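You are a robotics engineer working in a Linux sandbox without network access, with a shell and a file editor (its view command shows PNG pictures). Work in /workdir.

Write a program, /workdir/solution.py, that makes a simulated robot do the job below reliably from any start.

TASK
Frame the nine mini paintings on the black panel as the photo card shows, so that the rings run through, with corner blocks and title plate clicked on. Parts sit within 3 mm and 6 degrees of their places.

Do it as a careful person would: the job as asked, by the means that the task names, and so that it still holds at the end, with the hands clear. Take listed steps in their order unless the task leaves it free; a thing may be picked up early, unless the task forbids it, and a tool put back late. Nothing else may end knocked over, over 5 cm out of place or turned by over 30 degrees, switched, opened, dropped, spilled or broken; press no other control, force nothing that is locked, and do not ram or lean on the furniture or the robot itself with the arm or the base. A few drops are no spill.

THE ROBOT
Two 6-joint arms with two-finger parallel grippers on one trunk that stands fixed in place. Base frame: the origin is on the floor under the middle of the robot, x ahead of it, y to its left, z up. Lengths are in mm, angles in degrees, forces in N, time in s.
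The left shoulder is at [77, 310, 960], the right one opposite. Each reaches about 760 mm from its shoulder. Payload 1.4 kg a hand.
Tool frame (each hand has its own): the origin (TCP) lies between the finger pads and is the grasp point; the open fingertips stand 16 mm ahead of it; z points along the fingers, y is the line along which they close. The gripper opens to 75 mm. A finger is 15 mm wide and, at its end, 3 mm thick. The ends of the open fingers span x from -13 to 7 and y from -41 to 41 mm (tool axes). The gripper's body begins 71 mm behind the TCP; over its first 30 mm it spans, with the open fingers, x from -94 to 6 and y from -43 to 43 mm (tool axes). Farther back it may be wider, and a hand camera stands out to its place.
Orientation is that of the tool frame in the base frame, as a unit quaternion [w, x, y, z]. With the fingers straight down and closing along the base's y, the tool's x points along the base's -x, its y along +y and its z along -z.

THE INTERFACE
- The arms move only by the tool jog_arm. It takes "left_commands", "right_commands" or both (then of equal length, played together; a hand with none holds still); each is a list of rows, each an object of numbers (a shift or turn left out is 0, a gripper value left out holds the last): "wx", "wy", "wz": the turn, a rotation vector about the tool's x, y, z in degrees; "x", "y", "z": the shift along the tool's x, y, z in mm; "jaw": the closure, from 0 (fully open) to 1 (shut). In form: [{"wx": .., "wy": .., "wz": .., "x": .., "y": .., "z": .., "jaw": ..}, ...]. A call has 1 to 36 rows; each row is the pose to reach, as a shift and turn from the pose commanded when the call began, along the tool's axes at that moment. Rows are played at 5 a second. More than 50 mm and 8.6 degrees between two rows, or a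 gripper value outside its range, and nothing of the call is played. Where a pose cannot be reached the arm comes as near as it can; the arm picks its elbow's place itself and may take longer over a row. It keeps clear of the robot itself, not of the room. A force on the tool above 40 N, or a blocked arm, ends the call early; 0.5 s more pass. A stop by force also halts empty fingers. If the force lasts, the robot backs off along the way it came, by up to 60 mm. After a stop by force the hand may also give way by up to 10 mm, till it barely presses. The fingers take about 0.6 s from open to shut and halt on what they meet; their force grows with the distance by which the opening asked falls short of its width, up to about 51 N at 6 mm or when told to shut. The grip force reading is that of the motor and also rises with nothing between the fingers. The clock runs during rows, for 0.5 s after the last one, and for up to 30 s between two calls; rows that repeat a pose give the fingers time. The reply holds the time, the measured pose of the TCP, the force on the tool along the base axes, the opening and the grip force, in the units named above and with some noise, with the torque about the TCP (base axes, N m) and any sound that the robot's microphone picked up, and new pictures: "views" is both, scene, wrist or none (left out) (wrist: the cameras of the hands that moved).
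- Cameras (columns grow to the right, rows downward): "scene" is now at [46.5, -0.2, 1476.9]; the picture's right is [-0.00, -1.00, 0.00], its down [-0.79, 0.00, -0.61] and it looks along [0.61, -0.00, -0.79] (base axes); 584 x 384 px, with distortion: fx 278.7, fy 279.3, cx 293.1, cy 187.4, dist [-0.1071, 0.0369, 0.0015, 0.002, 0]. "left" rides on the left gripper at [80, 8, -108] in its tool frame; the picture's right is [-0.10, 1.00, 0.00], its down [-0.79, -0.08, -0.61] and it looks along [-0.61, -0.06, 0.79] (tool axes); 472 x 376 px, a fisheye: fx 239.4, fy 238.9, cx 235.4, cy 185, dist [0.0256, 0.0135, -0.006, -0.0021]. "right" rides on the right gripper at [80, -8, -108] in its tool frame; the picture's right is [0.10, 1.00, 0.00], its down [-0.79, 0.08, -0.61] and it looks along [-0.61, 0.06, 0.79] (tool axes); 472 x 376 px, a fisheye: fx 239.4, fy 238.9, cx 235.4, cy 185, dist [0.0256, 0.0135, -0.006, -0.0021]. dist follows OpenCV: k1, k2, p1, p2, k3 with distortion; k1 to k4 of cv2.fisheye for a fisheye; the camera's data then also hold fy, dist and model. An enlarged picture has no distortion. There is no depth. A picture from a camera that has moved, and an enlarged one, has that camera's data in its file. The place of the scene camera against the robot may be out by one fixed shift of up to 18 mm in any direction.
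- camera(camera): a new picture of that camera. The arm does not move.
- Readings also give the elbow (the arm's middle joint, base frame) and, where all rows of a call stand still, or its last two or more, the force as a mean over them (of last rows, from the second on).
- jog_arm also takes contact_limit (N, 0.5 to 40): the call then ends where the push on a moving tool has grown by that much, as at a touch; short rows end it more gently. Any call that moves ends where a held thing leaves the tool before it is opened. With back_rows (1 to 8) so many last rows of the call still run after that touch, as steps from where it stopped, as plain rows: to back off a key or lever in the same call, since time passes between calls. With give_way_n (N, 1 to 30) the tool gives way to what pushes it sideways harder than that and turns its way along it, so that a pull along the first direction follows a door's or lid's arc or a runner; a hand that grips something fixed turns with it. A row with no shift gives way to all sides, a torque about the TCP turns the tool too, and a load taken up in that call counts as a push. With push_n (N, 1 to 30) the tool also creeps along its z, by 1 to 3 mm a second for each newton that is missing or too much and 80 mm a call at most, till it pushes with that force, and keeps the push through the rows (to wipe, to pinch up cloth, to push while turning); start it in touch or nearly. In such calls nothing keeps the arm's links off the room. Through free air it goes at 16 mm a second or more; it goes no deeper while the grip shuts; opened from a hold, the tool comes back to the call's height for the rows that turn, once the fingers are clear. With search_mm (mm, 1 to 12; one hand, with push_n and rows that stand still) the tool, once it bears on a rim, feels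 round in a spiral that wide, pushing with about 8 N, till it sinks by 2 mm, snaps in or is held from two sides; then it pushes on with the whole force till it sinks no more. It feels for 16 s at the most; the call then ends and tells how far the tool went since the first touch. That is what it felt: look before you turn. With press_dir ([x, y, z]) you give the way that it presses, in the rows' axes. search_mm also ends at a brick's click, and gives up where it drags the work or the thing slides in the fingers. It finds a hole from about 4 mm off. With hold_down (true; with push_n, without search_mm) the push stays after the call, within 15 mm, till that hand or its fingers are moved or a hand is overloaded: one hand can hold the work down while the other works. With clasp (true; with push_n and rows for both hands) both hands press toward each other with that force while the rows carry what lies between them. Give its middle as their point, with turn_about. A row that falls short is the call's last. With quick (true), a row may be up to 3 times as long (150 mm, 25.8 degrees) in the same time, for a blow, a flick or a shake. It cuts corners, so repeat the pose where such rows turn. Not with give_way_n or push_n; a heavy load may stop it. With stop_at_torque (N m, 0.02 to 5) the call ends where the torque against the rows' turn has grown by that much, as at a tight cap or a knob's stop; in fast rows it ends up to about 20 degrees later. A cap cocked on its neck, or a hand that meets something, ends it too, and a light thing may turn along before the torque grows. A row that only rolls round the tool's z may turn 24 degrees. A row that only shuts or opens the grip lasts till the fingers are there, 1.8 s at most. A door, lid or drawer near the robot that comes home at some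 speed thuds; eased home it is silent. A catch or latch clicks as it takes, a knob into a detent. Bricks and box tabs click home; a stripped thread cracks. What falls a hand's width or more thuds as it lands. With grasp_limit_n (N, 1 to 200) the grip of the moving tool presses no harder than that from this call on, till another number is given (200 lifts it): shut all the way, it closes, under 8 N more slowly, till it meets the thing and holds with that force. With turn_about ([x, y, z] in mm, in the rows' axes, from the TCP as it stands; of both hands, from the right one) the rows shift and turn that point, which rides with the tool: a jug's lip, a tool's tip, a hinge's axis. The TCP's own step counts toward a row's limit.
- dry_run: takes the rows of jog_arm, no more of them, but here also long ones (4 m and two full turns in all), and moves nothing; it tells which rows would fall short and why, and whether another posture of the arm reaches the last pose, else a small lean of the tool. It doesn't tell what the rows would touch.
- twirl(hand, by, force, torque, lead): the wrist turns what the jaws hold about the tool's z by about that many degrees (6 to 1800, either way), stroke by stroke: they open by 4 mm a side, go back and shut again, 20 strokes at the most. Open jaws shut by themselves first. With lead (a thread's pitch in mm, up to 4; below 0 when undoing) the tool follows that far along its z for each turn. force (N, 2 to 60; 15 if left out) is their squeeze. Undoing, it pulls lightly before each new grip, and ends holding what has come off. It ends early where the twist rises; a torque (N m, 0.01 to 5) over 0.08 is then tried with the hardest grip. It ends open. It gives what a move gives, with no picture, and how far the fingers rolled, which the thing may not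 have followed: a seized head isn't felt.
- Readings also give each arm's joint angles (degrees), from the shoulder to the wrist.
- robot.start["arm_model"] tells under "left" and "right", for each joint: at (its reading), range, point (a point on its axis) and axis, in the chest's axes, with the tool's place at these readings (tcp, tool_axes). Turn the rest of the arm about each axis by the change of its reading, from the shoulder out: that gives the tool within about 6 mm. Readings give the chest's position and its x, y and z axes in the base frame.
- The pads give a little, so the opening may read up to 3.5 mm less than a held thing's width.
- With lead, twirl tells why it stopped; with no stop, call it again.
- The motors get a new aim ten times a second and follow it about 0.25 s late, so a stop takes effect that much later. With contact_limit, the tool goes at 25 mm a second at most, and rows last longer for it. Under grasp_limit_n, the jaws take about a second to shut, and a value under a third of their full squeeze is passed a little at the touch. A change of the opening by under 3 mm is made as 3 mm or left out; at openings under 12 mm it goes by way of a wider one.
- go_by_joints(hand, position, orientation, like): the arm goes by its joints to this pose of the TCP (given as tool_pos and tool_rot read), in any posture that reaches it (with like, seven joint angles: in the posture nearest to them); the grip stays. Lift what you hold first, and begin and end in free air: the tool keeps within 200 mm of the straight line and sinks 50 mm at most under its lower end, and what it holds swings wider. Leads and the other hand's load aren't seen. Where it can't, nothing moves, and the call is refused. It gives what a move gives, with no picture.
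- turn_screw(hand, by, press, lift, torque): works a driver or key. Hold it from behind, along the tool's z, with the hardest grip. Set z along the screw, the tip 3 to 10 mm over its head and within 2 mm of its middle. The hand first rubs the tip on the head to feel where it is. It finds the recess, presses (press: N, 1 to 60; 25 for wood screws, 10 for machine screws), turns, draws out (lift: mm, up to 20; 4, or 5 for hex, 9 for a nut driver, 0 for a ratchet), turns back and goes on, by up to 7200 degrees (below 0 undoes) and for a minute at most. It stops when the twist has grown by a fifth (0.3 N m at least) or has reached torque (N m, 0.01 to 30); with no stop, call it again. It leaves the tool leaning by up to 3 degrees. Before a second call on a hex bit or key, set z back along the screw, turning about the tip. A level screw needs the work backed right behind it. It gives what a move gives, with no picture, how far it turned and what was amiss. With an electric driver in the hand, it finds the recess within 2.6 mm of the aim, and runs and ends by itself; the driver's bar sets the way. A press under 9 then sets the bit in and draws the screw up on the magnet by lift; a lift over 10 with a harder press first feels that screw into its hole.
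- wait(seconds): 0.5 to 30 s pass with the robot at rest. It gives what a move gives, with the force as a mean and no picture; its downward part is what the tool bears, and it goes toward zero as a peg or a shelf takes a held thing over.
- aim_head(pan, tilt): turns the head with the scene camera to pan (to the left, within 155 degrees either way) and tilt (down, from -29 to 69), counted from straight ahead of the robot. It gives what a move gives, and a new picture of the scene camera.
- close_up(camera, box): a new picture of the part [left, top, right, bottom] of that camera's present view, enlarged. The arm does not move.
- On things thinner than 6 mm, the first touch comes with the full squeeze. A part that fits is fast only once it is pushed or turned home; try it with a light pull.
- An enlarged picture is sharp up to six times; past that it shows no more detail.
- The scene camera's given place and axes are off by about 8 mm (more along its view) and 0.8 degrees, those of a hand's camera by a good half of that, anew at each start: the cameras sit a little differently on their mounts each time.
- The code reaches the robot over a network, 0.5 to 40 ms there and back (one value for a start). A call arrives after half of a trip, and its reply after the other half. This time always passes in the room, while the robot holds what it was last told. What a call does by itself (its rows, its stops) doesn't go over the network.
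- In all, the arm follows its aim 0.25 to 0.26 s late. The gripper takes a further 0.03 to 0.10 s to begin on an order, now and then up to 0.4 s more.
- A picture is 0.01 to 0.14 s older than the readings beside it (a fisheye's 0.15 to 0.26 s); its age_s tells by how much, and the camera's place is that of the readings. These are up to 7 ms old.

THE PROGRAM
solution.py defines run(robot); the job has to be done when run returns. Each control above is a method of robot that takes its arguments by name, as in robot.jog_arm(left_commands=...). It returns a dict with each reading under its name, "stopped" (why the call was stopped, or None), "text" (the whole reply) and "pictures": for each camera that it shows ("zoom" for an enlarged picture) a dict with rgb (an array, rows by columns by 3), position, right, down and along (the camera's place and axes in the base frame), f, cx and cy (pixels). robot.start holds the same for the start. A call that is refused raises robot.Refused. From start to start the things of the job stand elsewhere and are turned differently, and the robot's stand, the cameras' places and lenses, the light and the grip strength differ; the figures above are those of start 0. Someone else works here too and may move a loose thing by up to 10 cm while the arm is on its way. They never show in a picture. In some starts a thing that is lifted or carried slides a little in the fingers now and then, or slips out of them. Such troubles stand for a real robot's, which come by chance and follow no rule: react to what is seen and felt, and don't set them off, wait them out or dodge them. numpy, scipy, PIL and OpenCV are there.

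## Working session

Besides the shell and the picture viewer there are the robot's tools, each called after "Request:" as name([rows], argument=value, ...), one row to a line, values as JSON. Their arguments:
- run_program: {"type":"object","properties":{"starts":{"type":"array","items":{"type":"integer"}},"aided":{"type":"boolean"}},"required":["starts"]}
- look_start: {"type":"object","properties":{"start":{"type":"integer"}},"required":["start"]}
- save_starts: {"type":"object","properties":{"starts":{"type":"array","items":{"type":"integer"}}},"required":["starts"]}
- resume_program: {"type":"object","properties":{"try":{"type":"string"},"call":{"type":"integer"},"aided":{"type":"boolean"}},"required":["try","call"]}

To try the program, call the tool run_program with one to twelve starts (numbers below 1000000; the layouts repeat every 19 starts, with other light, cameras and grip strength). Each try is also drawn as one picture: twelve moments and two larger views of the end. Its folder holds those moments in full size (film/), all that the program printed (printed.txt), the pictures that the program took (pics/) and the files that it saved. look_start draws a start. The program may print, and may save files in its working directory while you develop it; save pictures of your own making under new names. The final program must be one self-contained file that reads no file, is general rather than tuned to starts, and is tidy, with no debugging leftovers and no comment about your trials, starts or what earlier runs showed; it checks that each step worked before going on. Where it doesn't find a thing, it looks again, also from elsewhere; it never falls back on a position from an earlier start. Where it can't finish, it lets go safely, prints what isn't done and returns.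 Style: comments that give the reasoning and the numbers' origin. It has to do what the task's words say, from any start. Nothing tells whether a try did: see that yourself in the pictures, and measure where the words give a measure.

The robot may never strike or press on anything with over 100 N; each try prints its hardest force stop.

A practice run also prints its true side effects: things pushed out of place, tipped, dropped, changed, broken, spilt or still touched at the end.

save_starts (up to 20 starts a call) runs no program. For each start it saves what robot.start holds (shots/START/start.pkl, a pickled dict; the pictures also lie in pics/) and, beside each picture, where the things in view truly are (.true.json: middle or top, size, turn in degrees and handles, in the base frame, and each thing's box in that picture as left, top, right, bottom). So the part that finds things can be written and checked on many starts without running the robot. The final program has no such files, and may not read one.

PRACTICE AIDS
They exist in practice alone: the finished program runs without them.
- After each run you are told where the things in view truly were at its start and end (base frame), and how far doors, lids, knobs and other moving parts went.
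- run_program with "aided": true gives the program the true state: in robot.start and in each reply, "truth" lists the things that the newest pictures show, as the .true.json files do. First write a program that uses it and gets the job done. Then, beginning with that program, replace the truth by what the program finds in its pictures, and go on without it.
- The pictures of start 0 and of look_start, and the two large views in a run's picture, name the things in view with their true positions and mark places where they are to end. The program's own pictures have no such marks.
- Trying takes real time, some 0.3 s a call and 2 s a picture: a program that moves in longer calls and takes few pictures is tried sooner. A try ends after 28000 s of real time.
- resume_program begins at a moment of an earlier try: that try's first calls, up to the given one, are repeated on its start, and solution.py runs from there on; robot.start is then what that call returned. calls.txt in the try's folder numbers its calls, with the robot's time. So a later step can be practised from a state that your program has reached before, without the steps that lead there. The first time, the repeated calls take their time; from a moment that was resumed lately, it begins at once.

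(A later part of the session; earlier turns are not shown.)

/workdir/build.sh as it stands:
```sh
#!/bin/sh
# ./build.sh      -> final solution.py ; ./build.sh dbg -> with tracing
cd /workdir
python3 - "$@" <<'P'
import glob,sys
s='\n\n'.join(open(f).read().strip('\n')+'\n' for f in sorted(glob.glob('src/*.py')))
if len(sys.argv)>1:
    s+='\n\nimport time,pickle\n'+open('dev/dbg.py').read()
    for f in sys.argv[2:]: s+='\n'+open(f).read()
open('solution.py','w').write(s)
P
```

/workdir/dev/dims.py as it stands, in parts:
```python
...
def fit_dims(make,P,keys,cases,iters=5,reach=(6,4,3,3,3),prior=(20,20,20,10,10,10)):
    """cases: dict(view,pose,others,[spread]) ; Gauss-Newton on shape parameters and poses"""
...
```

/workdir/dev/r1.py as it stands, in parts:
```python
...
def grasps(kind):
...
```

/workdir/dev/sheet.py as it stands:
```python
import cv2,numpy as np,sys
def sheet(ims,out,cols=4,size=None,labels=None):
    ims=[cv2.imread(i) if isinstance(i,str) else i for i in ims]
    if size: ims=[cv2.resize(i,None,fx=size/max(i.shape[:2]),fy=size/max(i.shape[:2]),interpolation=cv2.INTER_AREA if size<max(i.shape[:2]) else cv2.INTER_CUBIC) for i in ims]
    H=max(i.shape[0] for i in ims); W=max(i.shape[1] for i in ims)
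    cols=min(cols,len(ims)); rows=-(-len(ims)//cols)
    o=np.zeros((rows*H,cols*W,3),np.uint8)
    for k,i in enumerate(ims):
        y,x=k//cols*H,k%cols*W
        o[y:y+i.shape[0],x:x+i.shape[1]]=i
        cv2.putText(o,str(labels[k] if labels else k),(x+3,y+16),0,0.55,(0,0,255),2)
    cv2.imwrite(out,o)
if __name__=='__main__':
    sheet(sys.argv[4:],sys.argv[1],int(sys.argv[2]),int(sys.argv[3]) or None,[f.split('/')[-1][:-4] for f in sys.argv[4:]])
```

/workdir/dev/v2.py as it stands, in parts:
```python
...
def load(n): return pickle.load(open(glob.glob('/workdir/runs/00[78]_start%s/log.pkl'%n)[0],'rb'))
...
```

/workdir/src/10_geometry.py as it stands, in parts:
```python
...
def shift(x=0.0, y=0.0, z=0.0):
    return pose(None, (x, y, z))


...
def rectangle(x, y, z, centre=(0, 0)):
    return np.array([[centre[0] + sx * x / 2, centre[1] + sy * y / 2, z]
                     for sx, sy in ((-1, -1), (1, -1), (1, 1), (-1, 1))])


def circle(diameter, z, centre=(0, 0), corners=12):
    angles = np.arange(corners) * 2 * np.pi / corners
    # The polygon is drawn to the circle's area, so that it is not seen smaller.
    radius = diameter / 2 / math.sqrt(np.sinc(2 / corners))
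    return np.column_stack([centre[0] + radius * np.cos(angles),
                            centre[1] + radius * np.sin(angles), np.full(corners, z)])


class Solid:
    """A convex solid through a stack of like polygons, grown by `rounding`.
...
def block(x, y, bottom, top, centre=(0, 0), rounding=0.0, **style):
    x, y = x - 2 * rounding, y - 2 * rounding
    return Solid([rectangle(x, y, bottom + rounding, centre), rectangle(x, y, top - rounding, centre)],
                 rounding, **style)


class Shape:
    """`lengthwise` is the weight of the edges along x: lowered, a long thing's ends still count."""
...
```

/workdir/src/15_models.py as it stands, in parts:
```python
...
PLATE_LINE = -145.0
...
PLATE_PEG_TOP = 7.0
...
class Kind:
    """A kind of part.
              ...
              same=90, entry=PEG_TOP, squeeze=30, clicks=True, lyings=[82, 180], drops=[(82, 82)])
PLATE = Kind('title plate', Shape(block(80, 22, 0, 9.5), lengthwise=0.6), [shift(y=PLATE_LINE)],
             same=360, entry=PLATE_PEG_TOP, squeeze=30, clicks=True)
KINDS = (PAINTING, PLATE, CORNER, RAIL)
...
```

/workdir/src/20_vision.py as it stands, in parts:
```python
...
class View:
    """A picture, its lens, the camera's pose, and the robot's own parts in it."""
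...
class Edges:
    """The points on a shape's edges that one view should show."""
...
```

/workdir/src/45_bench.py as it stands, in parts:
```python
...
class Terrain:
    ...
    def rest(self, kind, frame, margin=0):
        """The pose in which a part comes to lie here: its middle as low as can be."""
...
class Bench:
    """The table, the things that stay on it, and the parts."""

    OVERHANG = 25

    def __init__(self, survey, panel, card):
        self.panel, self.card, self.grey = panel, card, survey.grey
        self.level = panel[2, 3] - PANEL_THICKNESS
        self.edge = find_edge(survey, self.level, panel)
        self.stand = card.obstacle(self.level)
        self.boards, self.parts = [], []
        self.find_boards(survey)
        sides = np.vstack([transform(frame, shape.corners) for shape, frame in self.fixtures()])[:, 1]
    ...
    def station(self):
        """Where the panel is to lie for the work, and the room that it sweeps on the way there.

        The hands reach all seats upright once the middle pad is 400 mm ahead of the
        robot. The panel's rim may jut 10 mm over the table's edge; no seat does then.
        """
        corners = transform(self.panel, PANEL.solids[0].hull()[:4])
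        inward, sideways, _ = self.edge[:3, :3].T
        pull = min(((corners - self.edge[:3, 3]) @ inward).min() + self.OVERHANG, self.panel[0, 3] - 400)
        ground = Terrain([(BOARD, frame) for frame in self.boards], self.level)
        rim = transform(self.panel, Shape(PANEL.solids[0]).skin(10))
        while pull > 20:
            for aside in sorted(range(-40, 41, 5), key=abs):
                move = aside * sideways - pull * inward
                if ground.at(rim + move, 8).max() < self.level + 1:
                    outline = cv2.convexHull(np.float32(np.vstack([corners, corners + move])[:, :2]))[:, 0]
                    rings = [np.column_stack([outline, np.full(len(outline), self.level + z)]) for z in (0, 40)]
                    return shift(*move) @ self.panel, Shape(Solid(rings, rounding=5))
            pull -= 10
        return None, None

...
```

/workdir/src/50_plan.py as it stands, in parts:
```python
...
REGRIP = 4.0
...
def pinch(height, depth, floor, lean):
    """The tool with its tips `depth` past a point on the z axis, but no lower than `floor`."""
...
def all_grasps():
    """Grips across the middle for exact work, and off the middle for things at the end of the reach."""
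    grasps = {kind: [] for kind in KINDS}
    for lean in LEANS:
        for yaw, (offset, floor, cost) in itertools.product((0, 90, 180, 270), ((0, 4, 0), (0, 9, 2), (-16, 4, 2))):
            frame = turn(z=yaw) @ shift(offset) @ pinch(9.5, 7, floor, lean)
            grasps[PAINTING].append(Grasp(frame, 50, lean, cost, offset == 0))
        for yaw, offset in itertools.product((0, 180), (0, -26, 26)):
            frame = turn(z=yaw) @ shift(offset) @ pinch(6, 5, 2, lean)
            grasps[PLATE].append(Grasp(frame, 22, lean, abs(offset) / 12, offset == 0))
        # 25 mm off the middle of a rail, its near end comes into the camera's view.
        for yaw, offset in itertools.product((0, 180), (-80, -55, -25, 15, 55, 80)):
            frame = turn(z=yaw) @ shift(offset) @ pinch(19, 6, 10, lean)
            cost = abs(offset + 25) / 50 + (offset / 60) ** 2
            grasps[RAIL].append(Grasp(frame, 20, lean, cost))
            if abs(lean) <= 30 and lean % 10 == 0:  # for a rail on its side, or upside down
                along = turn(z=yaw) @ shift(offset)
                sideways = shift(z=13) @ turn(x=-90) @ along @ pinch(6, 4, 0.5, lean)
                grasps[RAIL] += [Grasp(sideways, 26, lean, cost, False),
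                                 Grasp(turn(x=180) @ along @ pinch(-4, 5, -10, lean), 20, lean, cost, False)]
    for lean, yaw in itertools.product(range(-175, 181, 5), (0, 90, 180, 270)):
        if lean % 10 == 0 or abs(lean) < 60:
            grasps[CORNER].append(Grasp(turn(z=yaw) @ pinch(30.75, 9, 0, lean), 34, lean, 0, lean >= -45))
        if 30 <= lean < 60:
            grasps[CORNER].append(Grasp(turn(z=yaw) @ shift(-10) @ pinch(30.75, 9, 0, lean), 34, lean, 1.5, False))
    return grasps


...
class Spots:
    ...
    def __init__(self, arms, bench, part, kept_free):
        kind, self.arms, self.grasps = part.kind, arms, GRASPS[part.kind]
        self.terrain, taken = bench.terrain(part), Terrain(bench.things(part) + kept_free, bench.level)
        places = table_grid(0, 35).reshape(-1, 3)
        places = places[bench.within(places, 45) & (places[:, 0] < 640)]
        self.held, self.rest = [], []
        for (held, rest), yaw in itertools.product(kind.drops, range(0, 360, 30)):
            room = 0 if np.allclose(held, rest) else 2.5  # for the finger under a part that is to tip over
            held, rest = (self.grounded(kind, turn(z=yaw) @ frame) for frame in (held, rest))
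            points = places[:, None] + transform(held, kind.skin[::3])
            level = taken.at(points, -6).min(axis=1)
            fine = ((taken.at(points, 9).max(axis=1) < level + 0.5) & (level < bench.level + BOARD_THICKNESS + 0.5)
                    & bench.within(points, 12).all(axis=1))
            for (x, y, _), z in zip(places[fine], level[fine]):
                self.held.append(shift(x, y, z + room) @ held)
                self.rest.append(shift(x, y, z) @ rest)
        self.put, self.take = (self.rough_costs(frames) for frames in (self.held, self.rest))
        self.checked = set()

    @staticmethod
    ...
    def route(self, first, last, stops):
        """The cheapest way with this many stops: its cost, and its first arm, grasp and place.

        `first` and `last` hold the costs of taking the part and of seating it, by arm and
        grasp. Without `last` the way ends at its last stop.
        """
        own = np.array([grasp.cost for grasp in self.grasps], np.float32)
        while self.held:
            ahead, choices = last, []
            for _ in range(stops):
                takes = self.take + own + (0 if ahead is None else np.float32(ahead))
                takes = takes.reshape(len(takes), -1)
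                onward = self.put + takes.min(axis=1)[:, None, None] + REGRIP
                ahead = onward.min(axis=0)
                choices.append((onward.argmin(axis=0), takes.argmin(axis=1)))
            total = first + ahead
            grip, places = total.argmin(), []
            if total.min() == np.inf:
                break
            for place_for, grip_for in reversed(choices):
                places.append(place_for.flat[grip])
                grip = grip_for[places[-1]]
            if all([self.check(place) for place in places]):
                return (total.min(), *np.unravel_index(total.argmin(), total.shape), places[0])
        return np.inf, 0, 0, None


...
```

```bash
cd /workdir && cat src/70_job.py dev/dbg.py dev/dims.py dev/x2.py
```

```text
# ----------------------------------------------------------------------------
# The job.
# ----------------------------------------------------------------------------

class Job:
    MOST_STEPS = 75         # the 18 parts take up to 30; the rest is for what goes wrong
    MOST_SLIDES = 6
    PANS = (0, 20, -20)     # where the head looks while something is missing

    def __init__(self, robot):
        self.robot, self.head = robot, Head(robot)
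        self.hands = [Hand(robot, name) for name in ('left', 'right')]
        self.arms = [hand.arm for hand in self.hands]
        self.bench, self.active, self.stale, self.slides = None, self.hands[0], False, 0

    def hand_of(self, arm):
        """That arm's hand, with the other out of its way."""
        self.park(arm)
        self.active = self.hands[self.arms.index(arm)]
        return self.active

    def park(self, but=None):
        for hand in self.hands:
            if hand.arm is not but and not hand.parked:
                self.active = hand
                hand.park()

    def look_over(self, pan=0):
        for hand in self.hands:
            hand.check_load()
        self.park()
        self.bench.review(self.head.survey(self.bench.level, pan))
        self.stale = False

    def carry_out(self, step):
        hand, part = self.hand_of(step.arm), step.part
        if step.push:
            self.stale = True
            hand.nudge(part, step.grasp, step.rest, *step.push)
        elif part.grip or hand.pick(part, step.grasp):
            if step.seat is None:
                hand.set_down(step.goal, step.rest)
                self.stale = apart(step.goal, step.rest)[1] > 1  # where it has tipped to is not sure
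            else:
                hand.seat(step.seat, step.goal)

    def revisit(self, part):
        """Takes a hand to a seated part that is in doubt."""
        costs, _, frame = min(Planner(self.bench, self.arms).seating(part.kind, part.seat), key=lambda way: way[0].min())
        part.home = costs.min() == np.inf
        if not part.home:
            arm, index = np.unravel_index(costs.argmin(), costs.shape)
            hand, grasp = self.hand_of(self.arms[arm]), GRASPS[part.kind][index]
            hand.travel(hand.above(self.bench.panel @ frame @ grasp.frame, 14, grasp.width + 15), grasp.width + 15)
            hand.confirm(part)

    def slide_panel(self, station):
        """By the pad nearest to a line through the panel's middle, so that it does not swing."""
        bench, terrain = self.bench, self.bench.terrain()
        way, best = unit((station - bench.panel)[:3, 3]), (np.inf,)
        self.slides, self.stale = self.slides + 1, True
        for cell, seat in enumerate(PAINTING.seats):
            if any(part.cell == cell and part.seat is not None for part in bench.parts):
                grasps = [grasp for grasp in GRASPS[PAINTING] if grasp.cost == 0]
            else:
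                grasps = [Grasp(turn(z=yaw) @ pinch(-3, 4, -6.5, lean), 41.4, lean) for yaw in range(0, 360, 90)
                          for lean in LEANS]
            lever = transform(bench.panel, seat[:3, 3] + (0, 16, 0)) - bench.panel[:3, 3]
            costs = (grasp_costs(self.arms, terrain, bench.panel @ seat, grasps)
                     + [strain(arm, station @ seat @ np.array([grasp.frame for grasp in grasps])) for arm in self.arms]
                     + abs(np.cross(lever, way)[2]) / 15 - (lever @ way) / 100)
            arm, index = np.unravel_index(costs.argmin(), costs.shape)
            best = min(best, (costs.min(), self.arms[arm], seat, grasps[index]), key=lambda item: item[0])
        if best[0] < np.inf:
            self.hand_of(best[1]).slide_panel(station, *best[2:])

    def advance(self):
        """Does the next thing that needs doing. Tells whether there was one."""
        bench = self.bench
        for hand in self.hands:
            if not hand.ready:
                self.hand_of(hand.arm).get_bearings()
                return True
        station, sweep = bench.station() if self.slides < self.MOST_SLIDES else (None, None)
        planner = Planner(bench, self.arms, [(sweep, np.eye(4))] if sweep else [])
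        held = [part for part in bench.parts if part.grip]
        step = planner.next_step(held or bench.strays(), aside=True)
        if not step and not held:
            for part in bench.parts:
                if part.seat is not None and not part.home:
                    self.revisit(part)
                    return True
            if sweep:
                in_the_way = [part for part in bench.loose() if not bench.on_panel(part)
                              and sweep.distance(transform(part.pose, part.kind.skin)).min() < 2]
                if not in_the_way:
                    self.slide_panel(station)
                    return True
                step = planner.next_step(in_the_way, aside=True)
            step = step or planner.next_step([part for part in bench.loose() if bench.open_seats(part)])
        if step:
            self.carry_out(step)
        return bool(step)

    def undone(self):
        notes = []
        for kind in KINDS:
            home = [part for part in self.bench.parts if part.kind is kind and part.home]
            if len(home) < len(kind.seats):
                notes.append(f'{len(kind.seats) - len(home)} x {kind.name} not in place')
            notes += [f'no click heard from a {part}' for part in home if kind.clicks and not part.clicked]
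        return notes

    def work(self):
        """Works till a fresh look from the head shows nothing more to do."""
        idle = 0
        for _ in range(self.MOST_STEPS):
            try:
                if self.stale or idle:
                    self.look_over(self.PANS[max(idle - 1, 0)])
                idle = 0 if self.advance() else idle + 1
            except (Trouble, self.robot.Refused) as trouble:
                print(f'Looking again: {trouble}')
                self.active.arm.note_failure()
                self.stale, idle = True, 0
            if idle > len(self.PANS) or (idle > 1 and not self.undone()):
                break

    def clear_hands(self):
        """Puts back what is still held, and parks."""
        for hand in self.hands:
            try:
                hand.check_load()
                if hand.arm.load:
                    self.hand_of(hand.arm).set_down(hand.arm.load.pose, hand.arm.load.pose)
            except (Trouble, self.robot.Refused):
                hand.release()
            with contextlib.suppress(Trouble, self.robot.Refused):
                hand.park()

    def run(self):
        self.clear_hands()
        self.bench = self.head.first_look()
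        if self.bench is None:
            print('Not done: the panel or the photo card is nowhere to be seen.')
            return
        for hand in self.hands:
            hand.bench = self.bench
        try:
            self.work()
        finally:
            self.clear_hands()
        print('Not done: ' + '; '.join(self.undone()) if self.undone() else 'Done: all parts are in place.')


def run(robot):
    Job(robot).run()
"""debug wrapper: traces and overlays; solution.py = exec of src + this"""
import os,traceback
np.set_printoptions(suppress=True,linewidth=250,precision=1)
_LOG=[]; _OUT=open('trace.txt','w'); _N=[0]; _T0=time.time()
STD=('clock','left_','right_','left j','right j','chest','head pan')
def _say(*a): print('%4d %5.0f'%(len(_LOG),_CLK[0]),*a,file=_OUT,flush=True)
_CLK=[0]
def _draw(view,items,others=()):
    im=np.ascontiguousarray(view.image[:,:,::-1].astype(np.uint8))
    for shape,frame in items:
        e=Edges(view,shape,frame,[o for o in others if o[1] is not frame],spacing=7)
        for p,r in zip(e.pixels,e.rim):
            cv2.circle(im,tuple(int(v) for v in np.round(p*16)),14,(0,255,0) if r else (255,0,255),-1,cv2.LINE_AA,4)
    return im
class Rec:
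    def __init__(s,robot): s._r=robot; s.start=robot.start; s.Refused=robot.Refused
    def __getattr__(s,n):
        def f(**k):
            r=getattr(s._r,n)(**k); _CLK[0]=r.get('clock',_CLK[0])
            _LOG.append(dict(name=n,args=k,reply={a:b for a,b in r.items() if a!='pictures'}))
            for p in r.get('pictures',{}).values(): p['call']=len(_LOG)
            if n in('jog_arm','wait'):
                ex=[l[:200] for l in r['text'].split('\n') if l and not l.startswith(STD)]
                if ex: _say('   !',ex)
            return r
        return f
_FITS=[]; _refine=refine
def refine(shape,frame,views,spread,others=(),*a,**k):
    f=_refine(shape,frame,views,spread,others,*a,**k); _FITS.append((f,shape,views[0],others)); return f
_vinit=View.__init__
def _vi(s,picture,*a,**k): _vinit(s,picture,*a,**k); s.picture=picture
View.__init__=_vi
_CASES=[]
def _wrap(cls,name,before=None,after=None):
    old=getattr(cls,name)
    def f(s,*a,**k):
        c=before(s,*a,**k) if before else None
        r=None
        try: r=old(s,*a,**k); return r
        finally:
            if after: after(s,c,r,*a,**k)
    setattr(cls,name,f)
def _best(tag,near=None):
    if not _FITS: return ''
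    f,shape,view,others=max(_FITS,key=lambda x:x[0].support) if near is None else min(_FITS,key=lambda x:sum(apart(x[0].pose,near)))
    os.makedirs('ov',exist_ok=True)
    cv2.imwrite('ov/%04d_%s.jpg'%(view.picture.get('call',0),tag),_draw(view,[(shape,f.pose)],others))
    _CASES.append(dict(tag=tag,call=view.picture.get('call',0),pic={k:(cv2.imencode('.png',v)[1] if k=='rgb' else v) for k,v in view.picture.items()},camera=view.camera,pose=f.pose,support=f.support,screens=view.screens if False else None,opening=_LOG and {h:[e for e in _LOG if 'left_grip_width' in e['reply']][-1]['reply'][h+'_grip_width'] for h in('left','right')}))
    return 's%.2f n%d/%d'%(f.support,f.count,len(_FITS))
def _clr(*a,**k): _FITS.clear()
def _tag(shape): return next((k.name[:4] for k in KINDS if k.shape is shape),'panel')
def _b_loc(s,view,shape,frames,*a): _FITS.clear(); return None,s.arm.tool(),frames[0][0]
_SEEN=[]
def _a_loc(s,c,r,view,shape,frames,*a):
    if r is not None: _SEEN.append(dict(call=len(_LOG),arm=s.arm.name,tag=_tag(shape),reading=s.arm.reading,tool=s.arm.tool(),before=c[1],thing=r,mount=s.arm.mount,load=bool(s.arm.load)))
    _say('  loc',_tag(shape),_best(_tag(shape)),'NONE' if r is None else 'arm %s thing %s'%(twist_between(c[1],s.arm.tool()),twist_between(c[2],r)))
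_wrap(Hand,'locate',_b_loc,_a_loc)
def _b_ld(s,p,**k): _FITS.clear(); return s.arm.hold
_wrap(Hand,'find_load',_b_ld,lambda s,c,r,p,**k:_say('  load',_best('hold'+_tag(s.arm.load.shape),s.arm.hold),twist_between(c,s.arm.hold),'w',s.arm.opening))
_wrap(Hand,'look_at_seat',None,lambda s,c,r,g:r is not None and _say('   seat',twist_between(np.eye(4),inverse(s.bench.panel@g)@s.arm.tool()@s.arm.hold),'zmax %.1f'%r[:,2].max()))
def _a_sits(s,c,r,p):
    _FITS[:]=[f for f in _FITS if f[1] is p.shape]
    _say('  SITS',p,r,_best('insp'+_tag(p.shape)),*['%.2f%s'%(f[0].support,twist_between(p.pose,f[0].pose)) for f in _FITS[:3]])
_wrap(Hand,'sits',None,_a_sits)
_wrap(Hand,'press',None,lambda s,c,r,p:_say('  PRESS',p,p.clicked))
_wrap(Hand,'slide_panel',lambda s,st,*a:_say('SLIDE',s.arm.name,s.bench.panel[:3,3],'to',st[:3,3]))
_wrap(Job,'revisit',lambda s,p:_say('REVISIT',p,p.seat))
_wrap(Bench,'identify',None,lambda s,c,r,v,p:r or _say('  identify changed',p))
_wrap(Bench,'holes_show',None,lambda s,c,r,v,p,f:r and r>-.25 and _say('  holes %.2f'%r))
_HOME=[]
def _a_home(s,c,r,sv,p,fit):
    _HOME.append('%s%d:%.2f/%.1f/%.1f%s'%(p.kind.name[:2],p.seat,s.score(sv,p.kind,fit),*apart(fit.pose,p.pose),'' if r else '!!'))
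_wrap(Bench,'seems_home',None,_a_home)
_wrap(Bench,'review',None,lambda s,c,r,sv:(_HOME and _say('  home',*_HOME),_HOME.clear()))
_tinit=Trouble.__init__
def _ti(s,*a): _tinit(s,*a); _say('TROUBLE',*a)
Trouble.__init__=_ti
_wrap(Hand,'lower',None,lambda s,c,r,*a,**k:_say('  lower short',r if r is None else round(r,1),'F',s.arm.force))
_wrap(Hand,'shut',None,lambda s,c,r,w,q:_say('  shut',w,s.arm.opening))
_wrap(Arm,'find_fingers',_clr,lambda s,c,r:_say('mount',s.name,_best('mount'),twist_between(s.mount,inverse(r.pose)@s.mount)))
def _b_step(s,st): _say('STEP',st.part,st.part.pose[:3,3],st.arm.name,'cost %.1f lean %d seat'%(st.cost,st.grasp.lean),st.seat,st.push or st.goal[:3,3],'real %.0f'%(time.time()-_T0))
_wrap(Job,'carry_out',_b_step)
def _a_sv(s,c,r,survey):
    os.makedirs('ov',exist_ok=True); th=s.things(); cv2.imwrite('ov/%04d_survey.jpg'%len(_LOG),_draw(survey.view,th,th)[0:600,60:1620])
    _say('survey',len(s.parts),'panel',s.panel[:3,3],round(heading(s.panel[:3,0]),1),'edge',s.edge[:3,3])
_wrap(Bench,'find_parts',None,_a_sv)
_run=run
def run(robot):
    try: _run(Rec(robot))
    except Exception: _say(traceback.format_exc()); raise
    finally:
        pickle.dump(dict(log=_LOG,cases=_CASES,seen=_SEEN),open('log.pkl','wb')); _say('END real %.0f'%(time.time()-_T0))
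from lib import *
def fit_dims(make,P,keys,cases,iters=5,reach=(6,4,3,3,3),prior=(20,20,20,10,10,10)):
    """cases: dict(view,pose,others,[spread]) ; Gauss-Newton on shape parameters and poses"""
    for c in cases: c['p0']=c['pose'].copy()
    for it in range(iters):
        sh=make(P); N=len(keys)+6*len(cases); H=np.zeros((N,N)); g=np.zeros(N); rs=[]
        alt=[make({**P,k:P[k]+.02}) for k in keys]
        for i,c in enumerate(cases):
            v=c['view']; F=c['pose']; e=Edges(v,sh,F,c.get('others',()),spacing=3)
            if len(e.points)<5: continue
            R=reach[min(it,len(reach)-1)]
            off,cl=e.steps(R); b=(cl*np.exp(-.5*(off/R*1.5)**2)).argmax(1); r=np.arange(len(b)); w=cl[r,b]*e.weights; o=off[r,b]
            loc=transform(inverse(F),e.points); A,B=sh.ends[:,0],sh.ends[:,1]; d=B-A
            t=np.clip(((loc[:,None]-A)*d).sum(-1)/(d*d).sum(-1),0,1); D=np.abs(np.linalg.norm(A+t[...,None]*d-loc[:,None],axis=-1)-sh.style[:,0]); k=D.argmin(1); t=t[r,k]
            base=A[k]+t[:,None]*d[k]; rad=unit(loc-base); J=[]
            for a in alt:
                X=a.ends[k,0]+t[:,None]*(a.ends[k,1]-a.ends[k,0])+rad*a.style[k,:1]
                X0=base+rad*sh.style[k,:1]
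                J.append(((v.project(transform(F,X))-v.project(transform(F,X0)))*e.normals).sum(1)/.02)
            J=np.hstack([np.array(J).T,e.jacobian(F[:3,3])]); W=w/(1+(o/(R/3))**2)/4; idx=np.r_[np.arange(len(keys)),len(keys)+6*i+np.arange(6)]
            H[np.ix_(idx,idx)]+=J.T@(J*W[:,None]); g[idx]+=J.T@(W*o); rs.append(o[w>.3])
            pr=1/np.array(c.get('spread',prior),float)**2; H[idx[-6:],idx[-6:]]+=pr; g[idx[-6:]]-=pr*twist_between(c['p0'],F)
        C=np.linalg.inv(H+1e-2*np.eye(N)); d=C@g
        for k,x in zip(keys,d): P[k]+=x
        for i,c in enumerate(cases): c['pose']=nudged(c['pose'],d[len(keys)+6*i:][:6])
    print(round(np.median(abs(np.concatenate(rs))),2),{k:(round(float(P[k]),2),round(float(np.sqrt(C[i,i])),2)) for i,k in enumerate(keys)})
    return P
def _run(robot):
    J=Job(robot); J.clear_hands(); B=J.bench=J.head.first_look()
    for h in J.hands: h.bench=B
    h=J.hands[1]; h.get_bearings(); p=[p for p in B.parts if p.kind is PLATE][0]; a=h.arm
    m=p.middle(); az=heading(m-a.base)
    for yaw,lean in ((0,0),(0,30),(50,25),(90,25),(-50,25),(-90,25),(-90,0),(30,-15)):
        T=shift(*m)@turn(z=az+yaw)@turn(y=180-lean)@shift(z=-30)
        if strain(a,T[None])[0]==np.inf: continue
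        h.travel(h.above(T,15),75)
        try: h.find_part(p)
        except Trouble: pass
        r=robot.camera(camera='right')
        t=r.get('truth'); t=t['things'] if isinstance(t,dict) else t
        print([x for x in t if 'plate' in x['name']][:1])
```

```bash
cd /workdir && cat dev/lib.py && cat > dev/m9.py <<'E'
from dims import *
import pickle
L=pickle.load(open('../runs/012_start41/log.pkl','rb'))
cases=[]
for c in L['cases']:
    if c['tag']!='titl': continue
    pic=dict(c['pic']); pic['rgb']=cv2.imdecode(pic['rgb'],1)
    v=View(pic,c['camera'])
    cases.append(dict(view=v,pose=c['pose'],support=c['support']))
    print(c['call'],c['support'],c['pose'][:3,3],pic['rgb'].shape,pic['f'])
def make(P):
    return Shape(block(80,P['w'],0,P['h1'],creases=0.5),Solid([rectangle(P['l2'],P['w2'],P['h1']),rectangle(P['l2'],P['w2'],P['h2'])],creases=.5,seams=(0,)))
for h1,h2 in ((7,11),(8,12),(6,10),(8,10)):
    cs=[dict(c) for c in cases]
    P=fit_dims(make,dict(w=22,h1=h1,l2=79,w2=21,h2=h2),['w','h1','l2','w2','h2'],cs,iters=8)
ims=[]
for c in cs:
    v=c['view']; im=np.ascontiguousarray(v.image[:,:,::-1].astype(np.uint8))
    e=Edges(v,make(P),c['pose'],(),spacing=7)
    for p,r in zip(e.pixels,e.rim): cv2.circle(im,tuple(int(x) for x in np.round(p*16)),10,(0,255,0) if r else (255,0,255),-1,cv2.LINE_AA,4)
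    lo=np.maximum(e.pixels.min(0)-15,0).astype(int); hi=(e.pixels.max(0)+15).astype(int)
    im=im[lo[1]:hi[1],lo[0]:hi[0]]; s=480/max(im.shape[:2]); im=cv2.resize(im,None,fx=s,fy=s,interpolation=cv2.INTER_CUBIC)
    o=np.zeros((480,480,3),np.uint8); o[:im.shape[0],:im.shape[1]]=im[:480,:480]; ims.append(o)
while len(ims)%3: ims.append(ims[0]*0)
cv2.imwrite('/tmp/s.png',np.vstack([np.hstack(ims[i:i+3]) for i in range(0,min(6,len(ims)),3)]))
E
cd dev && python3 m9.py
```

```text
import glob,pickle,json,sys,time
for _f in sorted(glob.glob('/workdir/src/*.py')):
    exec(compile(open(_f).read(),_f,'exec'))
from sheet import sheet
np.set_printoptions(suppress=True,linewidth=170,precision=2)
def draw(view,items,others=(),scale=1.0):
    im=cv2.resize(view.image[:,:,::-1].astype(np.uint8),None,fx=scale,fy=scale,interpolation=cv2.INTER_CUBIC)
    for shape,frame in items:
        e=Edges(view,shape,frame,[o for o in others if o[1] is not frame],spacing=5)
        for p,r in zip(e.pixels,e.rim):
            cv2.circle(im,tuple(int(v) for v in np.round(((p+0.5)*scale-0.5)*16)),14,(0,255,0) if r else (255,0,255),-1,cv2.LINE_AA,4)
    return im
def tool_of(r,h):
    q=r[h+'_tool_rot']
    return pose(Rotation.from_quat([q[1],q[2],q[3],q[0]]).as_matrix(),r[h+'_tool_pos'])
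23 0.8086109187478198 [ 310.16 -255.4   752.02] (472, 472, 3) 514.3
27 0.7156922307018255 [ 310.19 -254.6   752.13] (472, 472, 3) 561.9
31 0.8515409076941749 [ 308.64 -250.73  749.97] (472, 472, 3) 618.5
35 0.6449417703261225 [ 310.58 -256.17  753.95] (472, 472, 3) 543.3
39 0.7609802935799772 [ 310.37 -258.49  749.31] (472, 472, 3) 640.5
43 0.8732481774857632 [ 310.76 -256.53  750.23] (472, 472, 3) 556.0
47 0.72791797105747 [ 308.54 -254.23  752.51] (472, 472, 3) 520.3
0.2 {'w': (21.78, 0.07), 'h1': (6.9, 0.09), 'l2': (79.56, 0.14), 'w2': (20.92, 0.07), 'h2': (10.98, 0.1)}
0.28 {'w': (21.5, 0.07), 'h1': (9.7, 0.11), 'l2': (79.19, 0.14), 'w2': (21.06, 0.07), 'h2': (11.74, 0.1)}
0.26 {'w': (21.9, 0.07), 'h1': (6.97, 0.09), 'l2': (79.39, 0.14), 'w2': (21.06, 0.07), 'h2': (10.67, 0.1)}
0.22 {'w': (21.6, 0.06), 'h1': (10.83, 0.09), 'l2': (79.65, 0.11), 'w2': (21.5, 0.07), 'h2': (10.96, 0.09)}
```

```bash
cd /workdir/dev && sed -i 's/for h1,h2 in ((7,11),(8,12),(6,10),(8,10)):/for h1,h2 in ((7,11),):/' m9.py && python3 m9.py | tail -1
```

```text
0.2 {'w': (21.78, 0.07), 'h1': (6.9, 0.09), 'l2': (79.56, 0.14), 'w2': (20.92, 0.07), 'h2': (10.98, 0.1)}
```

View /tmp/s.png

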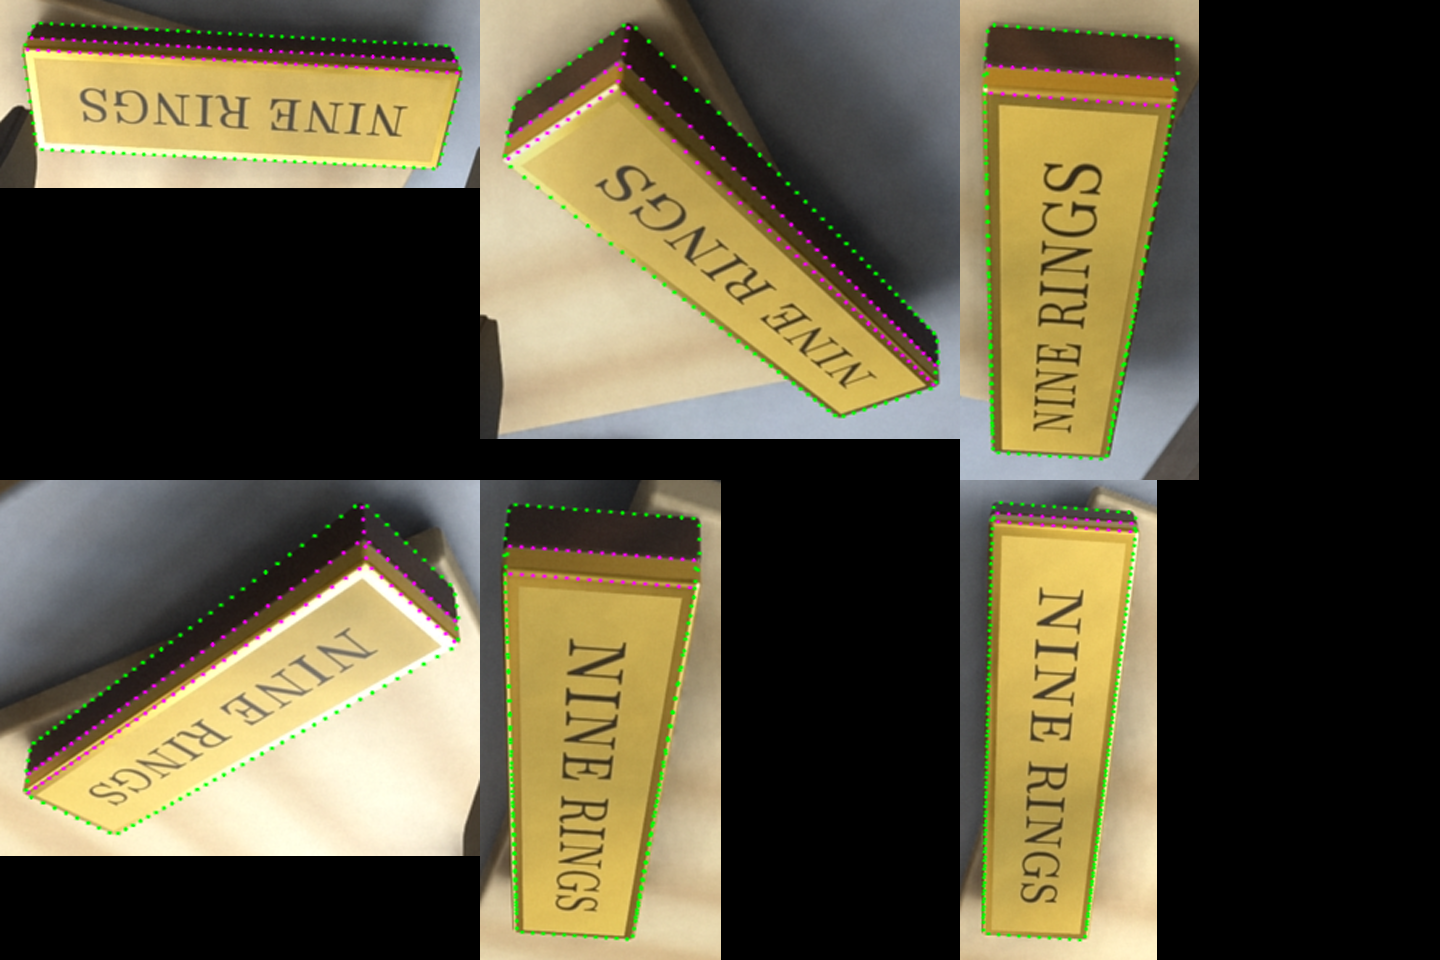

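```bash
cd /workdir/dev && python3 - <<'E'
s=open('m9.py').read()
s=s.replace("Solid([rectangle(P['l2'],P['w2'],P['h1']),rectangle(P['l2'],P['w2'],P['h2'])],creases=.5,seams=(0,)))","Solid([rectangle(80,P['w'],P['h1']),rectangle(80,P['w'],P['h2']),rectangle(80-2*P['b'],P['w']-2*P['b'],P['h3'])],creases=.5,seams=(0,)))")
s=s.replace("dict(w=22,h1=h1,l2=79,w2=21,h2=h2),['w','h1','l2','w2','h2']","dict(w=21.8,h1=7,b=1.5,h2=10.5,h3=12),['w','h1','b','h2','h3'],")
s=s.replace("],,cs","],cs").replace("iters=8","iters=8,reach=(3,)")
open('m9.py','w').write(s)
E
python3 m9.py | tail -1
```

```text
0.41 {'w': (21.62, 0.06), 'h1': (7.02, 0.09), 'b': (1.39, 0.04), 'h2': (10.9, 0.09), 'h3': (11.94, 0.1)}
```

```bash
cd /workdir && python3 - <<'E'
import re
def sub(f,a,b):
    s=open(f).read(); assert s.count(a)==1,(f,a,s.count(a)); open(f,'w').write(s.replace(a,b))
sub('src/15_models.py',"""PLATE = Kind('title plate', Shape(block(80, 22, 0, 9.5), lengthwise=0.6), [shift(y=PLATE_LINE)],
             same=360, entry=PLATE_PEG_TOP, squeeze=30, clicks=True)""",
"""# The title plate is a bevelled slab of brass on a dark base.
PLATE = Kind('title plate', Shape(block(80, 22, 0, 7), Solid([rectangle(80, 22, 7), rectangle(80, 22, 11), rectangle(77, 19, 12)],
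                                                             creases=0.3, seams=(0,)), lengthwise=0.6),
             [shift(y=PLATE_LINE)], same=360, entry=PLATE_PEG_TOP, squeeze=30, clicks=True)""")
sub('src/50_plan.py',"pinch(6, 5, 2, lean)\n            grasps[PLATE]","pinch(7.5, 5, 2.5, lean)\n            grasps[PLATE]")
sub('src/50_plan.py',"        self.held, self.rest = [], []\n","        self.held, self.rest, risks = [], [], []\n")
sub('src/50_plan.py',"                self.rest.append(shift(x, y, z) @ rest)\n","                self.rest.append(shift(x, y, z) @ rest)\n                risks.append(REGRIP * (2 if room else 1))\n        self.risks = np.float32(risks)\n")
sub('src/50_plan.py',"onward = self.put + takes.min(axis=1)[:, None, None] + REGRIP","onward = self.put + (takes.min(axis=1) + self.risks)[:, None, None]")
sub('src/45_bench.py',"    OVERHANG = 25\n","    OVERHANG = 25   # of the panel over the table's edge: no more than its rim, which is 17 to the pegs\n")
sub('src/45_bench.py',"""        robot. The panel's rim may jut 10 mm over the table's edge; no seat does then.
""","""        robot. For that its rim may jut over the table's edge.
""")
E
cat dev/t2.py; ./build.sh dbg
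```

```text
from sv import *
import lib
def build(n):
    v=scene(n); S=Survey(v,750)
    f=find_panel(S,PANEL,750,45)
    fix=turn_about(turn_onto(f.pose[:3,2],Z_AXIS),v.camera[:3,3]); v.camera=fix@v.camera; P=fix@f.pose
    L=load(n); p=[e['reply']['pictures']['zoom'] for e in L['log'] if e['tag']=='card'][0]
    c=Card.find(View(p,fix@given_pose(p)))
    if c is None:
        p=[e['reply']['pictures']['scene'] for e in L['log'] if e['tag']=='head'][0]
        p=dict(p,rgb=cv2.undistort(p['rgb'],np.array([[p['f'],0,p['cx']],[0,p['f'],p['cy']],[0,0,1]]),np.array(p['dist'])),model=None); c=Card.find(View(p,fix@given_pose(p)))
    B=Bench(S,P,c); B.find_parts(S); return S,B,f
if __name__=='__main__':
  ims=[];out={}
  for n in [int(a)+19 for a in sys.argv[1:]] or range(19,38):
    t0=time.time(); S,B,f=build(n); T=truth(n)['things']
    G=shift(*T[0]['centre'][:2],751.6)@turn(z=T[0]['yaw'])@shift(0,16,0); W=G@inverse(B.panel)
    err={}
    for t in T[1:]:
        k={'mini painting':PAINTING,'frame rail':RAIL,'corner block':CORNER}[t['name']]
        ps=[p for p in B.parts if p.kind is k]; d=[transform(W,p.middle())-t['centre'] for p in ps]; i=int(np.argmin([length(x) for x in d])); p=ps[i]
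        tilt=angle_between(p.pose[:3,2],Z_AXIS); dy=(heading((W@p.pose)[:3,0])-t['yaw']+180)%360-180
        err.setdefault(k.name[:4],[]).append((length(d[i]),abs(tilt-t['tilt']),dy,p.cell))
    print(n%19,'%.2f'%f.support,'edge %.0f'%transform(W,B.edge[:3,3])[0],len(B.boards),len(B.parts),' '.join('%s d%.0f t%.0f'%(k,max(e[0] for e in v),max(e[1] for e in v)) for k,v in err.items()),''.join(str(e[3]) for e in err['pain']),'yaw %.0f'%max(abs(e[2]) for e in err['pain']),
      ' '.join('%.2f/%.2f'%tuple(sorted([s for s,_ in B.found[k]]+[0,0],reverse=True)[len(k.seats)-1:][:2]) for k in KINDS),'lk %.2f %.2f'%(np.sort(B.lk.reshape(len(B.lk),-1),1)[:,-1].min(),np.diff(np.sort(B.lk.reshape(len(B.lk),-1),1)[:,-2:]).min()),'%.0fs'%(time.time()-t0),flush=True)
    th=B.things(); ims.append(draw(S.view,th+[(Shape(block(1,1200,0,1)),B.edge)],th)[60:560,60:1620])
    out[n%19]=(W,B.panel,B.edge,B.boards,B.stand[1],B.level,[(p.kind.name,p.pose,p.cell) for p in B.parts])
    cv2.imwrite('/workdir/view/sv%d.png'%(n%19),ims[-1])
  if len(out)==19: pickle.dump(out,open('benches.pkl','wb'))
```

Request:
run_program(starts=[38,40])

```text
start 38: the program ran to its end; ended at 1563 s after 1267 calls; force stops 0; side effects: np corner on the floor; picture: runs/013_start38/film.png
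truly, at the start (base frame, mm): backing panel middle [564.0, -52.0, 754.0], turned -93.0 degrees; mini painting middle [498.0, 155.0, 757.0], turned 92.0 degrees; mini painting middle [605.0, 151.0, 757.0], turned 171.0 degrees; mini painting middle [364.0, 80.0, 748.0], turned 19.0 degrees; mini painting middle [399.0, 412.0, 753.0], turned 79.0 degrees; mini painting middle [628.0, 452.0, 748.0], turned -38.0 degrees; mini painting middle [329.0, 413.0, 753.0], turned 95.0 degrees; mini painting middle [345.0, 180.0, 757.0], turned -164.0 degrees; mini painting middle [513.0, 349.0, 757.0], turned 178.0 degrees; mini painting middle [533.0, 270.0, 757.0], turned 5.0 degrees; frame rail middle [547.0, -236.0, 762.0], turned 1.0 degrees; frame rail middle [547.0, -286.0, 762.0], turned 1.0 degrees; frame rail middle [487.0, -338.0, 762.0], turned 174.0 degrees; frame rail middle [548.0, -386.0, 762.0], turned 1.0 degrees; corner block middle [671.0, -551.0, 757.0], turned 65.0 degrees; corner block middle [341.0, -368.0, 755.0], turned 91.0 degrees
truly, at the end (base frame, mm): backing panel middle [432.0, -67.0, 754.0], turned -93.0 degrees; mini painting middle [515.0, -7.0, 768.0], turned -93.0 degrees; mini painting middle [511.0, -71.0, 768.0], turned -93.0 degrees; mini painting middle [509.0, -135.0, 768.0], turned -93.0 degrees; mini painting middle [451.0, -4.0, 768.0], turned -93.0 degrees; mini painting middle [448.0, -68.0, 768.0], turned -91.0 degrees; mini painting middle [445.0, -132.0, 768.0], turned -93.0 degrees; mini painting middle [387.0, 0.0, 768.0], turned -93.0 degrees; mini painting middle [383.0, -64.0, 768.0], turned -93.0 degrees; mini painting middle [381.0, -128.0, 768.0], turned -93.0 degrees; frame rail middle [559.0, -73.0, 765.0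], turned 87.0 degrees; frame rail middle [453.0, 43.0, 765.0], turned -3.0 degrees; frame rail middle [337.0, -62.0, 765.0], turned -93.0 degrees; frame rail middle [442.0, -179.0, 765.0], turned -3.0 degrees; corner block middle [553.0, -184.0, 770.0], turned -2.0 degrees; corner block middle [501.0, -383.0, 15.0], turned -98.0 degrees
Looking again: the corner block does not go onto its seat
Looking again: the corner block does not go onto its seat
Looking again: the corner block does not go onto its seat
Looking again: the corner block does not go onto its seat
Looking again: stopped in row 23 (right hand): the held thing left the tool; the commanded pose is now the measured one
Looking again: stopped in row 17 (right hand): the held thing left the tool; the commanded pose is now the measured one
Looking again: the corner block is not where it was
Looking again: stopped in row 5 (right hand): the held thing left the tool; the commanded pose is now the measured one
Looking again: the corner block is not where it was
Looking again: the corner block is not where it was
Looking again: the corner block is not where it was
Looking again: the corner block is not where it was
Not done: 1 x corner block not in place

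start 40: the program ran to its end; ended at 1075 s after 889 calls; force stops 0; side effects: none; picture: runs/013_start40/film.png
truly, at the start (base frame, mm): backing panel middle [522.0, 78.0, 754.0], turned -90.0 degrees; mini painting middle [559.0, 379.0, 757.0], turned 102.0 degrees; mini painting middle [555.0, 299.0, 757.0], turned -18.0 degrees; mini painting middle [706.0, 329.0, 748.0], turned 68.0 degrees; mini painting middle [683.0, 487.0, 748.0], turned 139.0 degrees; mini painting middle [318.0, 541.0, 754.0], turned -93.0 degrees; mini painting middle [317.0, 319.0, 757.0], turned 22.0 degrees; mini painting middle [328.0, 214.0, 748.0], turned -82.0 degrees; mini painting middle [555.0, 598.0, 748.0], turned -106.0 degrees; mini painting middle [388.0, 406.0, 757.0], turned 23.0 degrees; frame rail middle [635.0, -119.0, 760.0], turned 172.0 degrees; frame rail middle [316.0, -118.0, 762.0], turned -72.0 degrees; frame rail middle [486.0, -207.0, 762.0], turned -1.0 degrees; frame rail middle [485.0, -257.0, 762.0], turned -1.0 degrees; corner block middle [398.0, -333.0, 766.0], turned -23.0 degrees; corner block middle [595.0, -444.0, 757.0], turned 18.0 degrees
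truly, at the end (base frame, mm): backing panel middle [391.0, 78.0, 754.0], turned -90.0 degrees; mini painting middle [471.0, 142.0, 768.0], turned -90.0 degrees; mini painting middle [471.0, 78.0, 768.0], turned -90.0 degrees; mini painting middle [471.0, 15.0, 768.0], turned -90.0 degrees; mini painting middle [407.0, 143.0, 768.0], turned -90.0 degrees; mini painting middle [407.0, 79.0, 768.0], turned -90.0 degrees; mini painting middle [407.0, 15.0, 768.0], turned -90.0 degrees; mini painting middle [343.0, 142.0, 768.0], turned -90.0 degrees; mini painting middle [343.0, 78.0, 768.0], turned -90.0 degrees; mini painting middle [343.0, 14.0, 768.0], turned -90.0 degrees; frame rail middle [518.0, 79.0, 765.0], turned -90.0 degrees; frame rail middle [407.0, 189.0, 765.0], turned 0.0 degrees; frame rail middle [296.0, 78.0, 765.0], turned 90.0 degrees; frame rail middle [407.0, -33.0, 765.0], turned 0.0 degrees; corner block middle [295.0, 189.0, 770.0], turned 0.0 degrees; corner block middle [518.0, -32.0, 770.0], turned 0.0 degrees
Looking again: the title plate is not where it was
Looking again: the corner block does not go onto its seat
Looking again: the corner block does not go onto its seat
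Done: all parts are in place.
```

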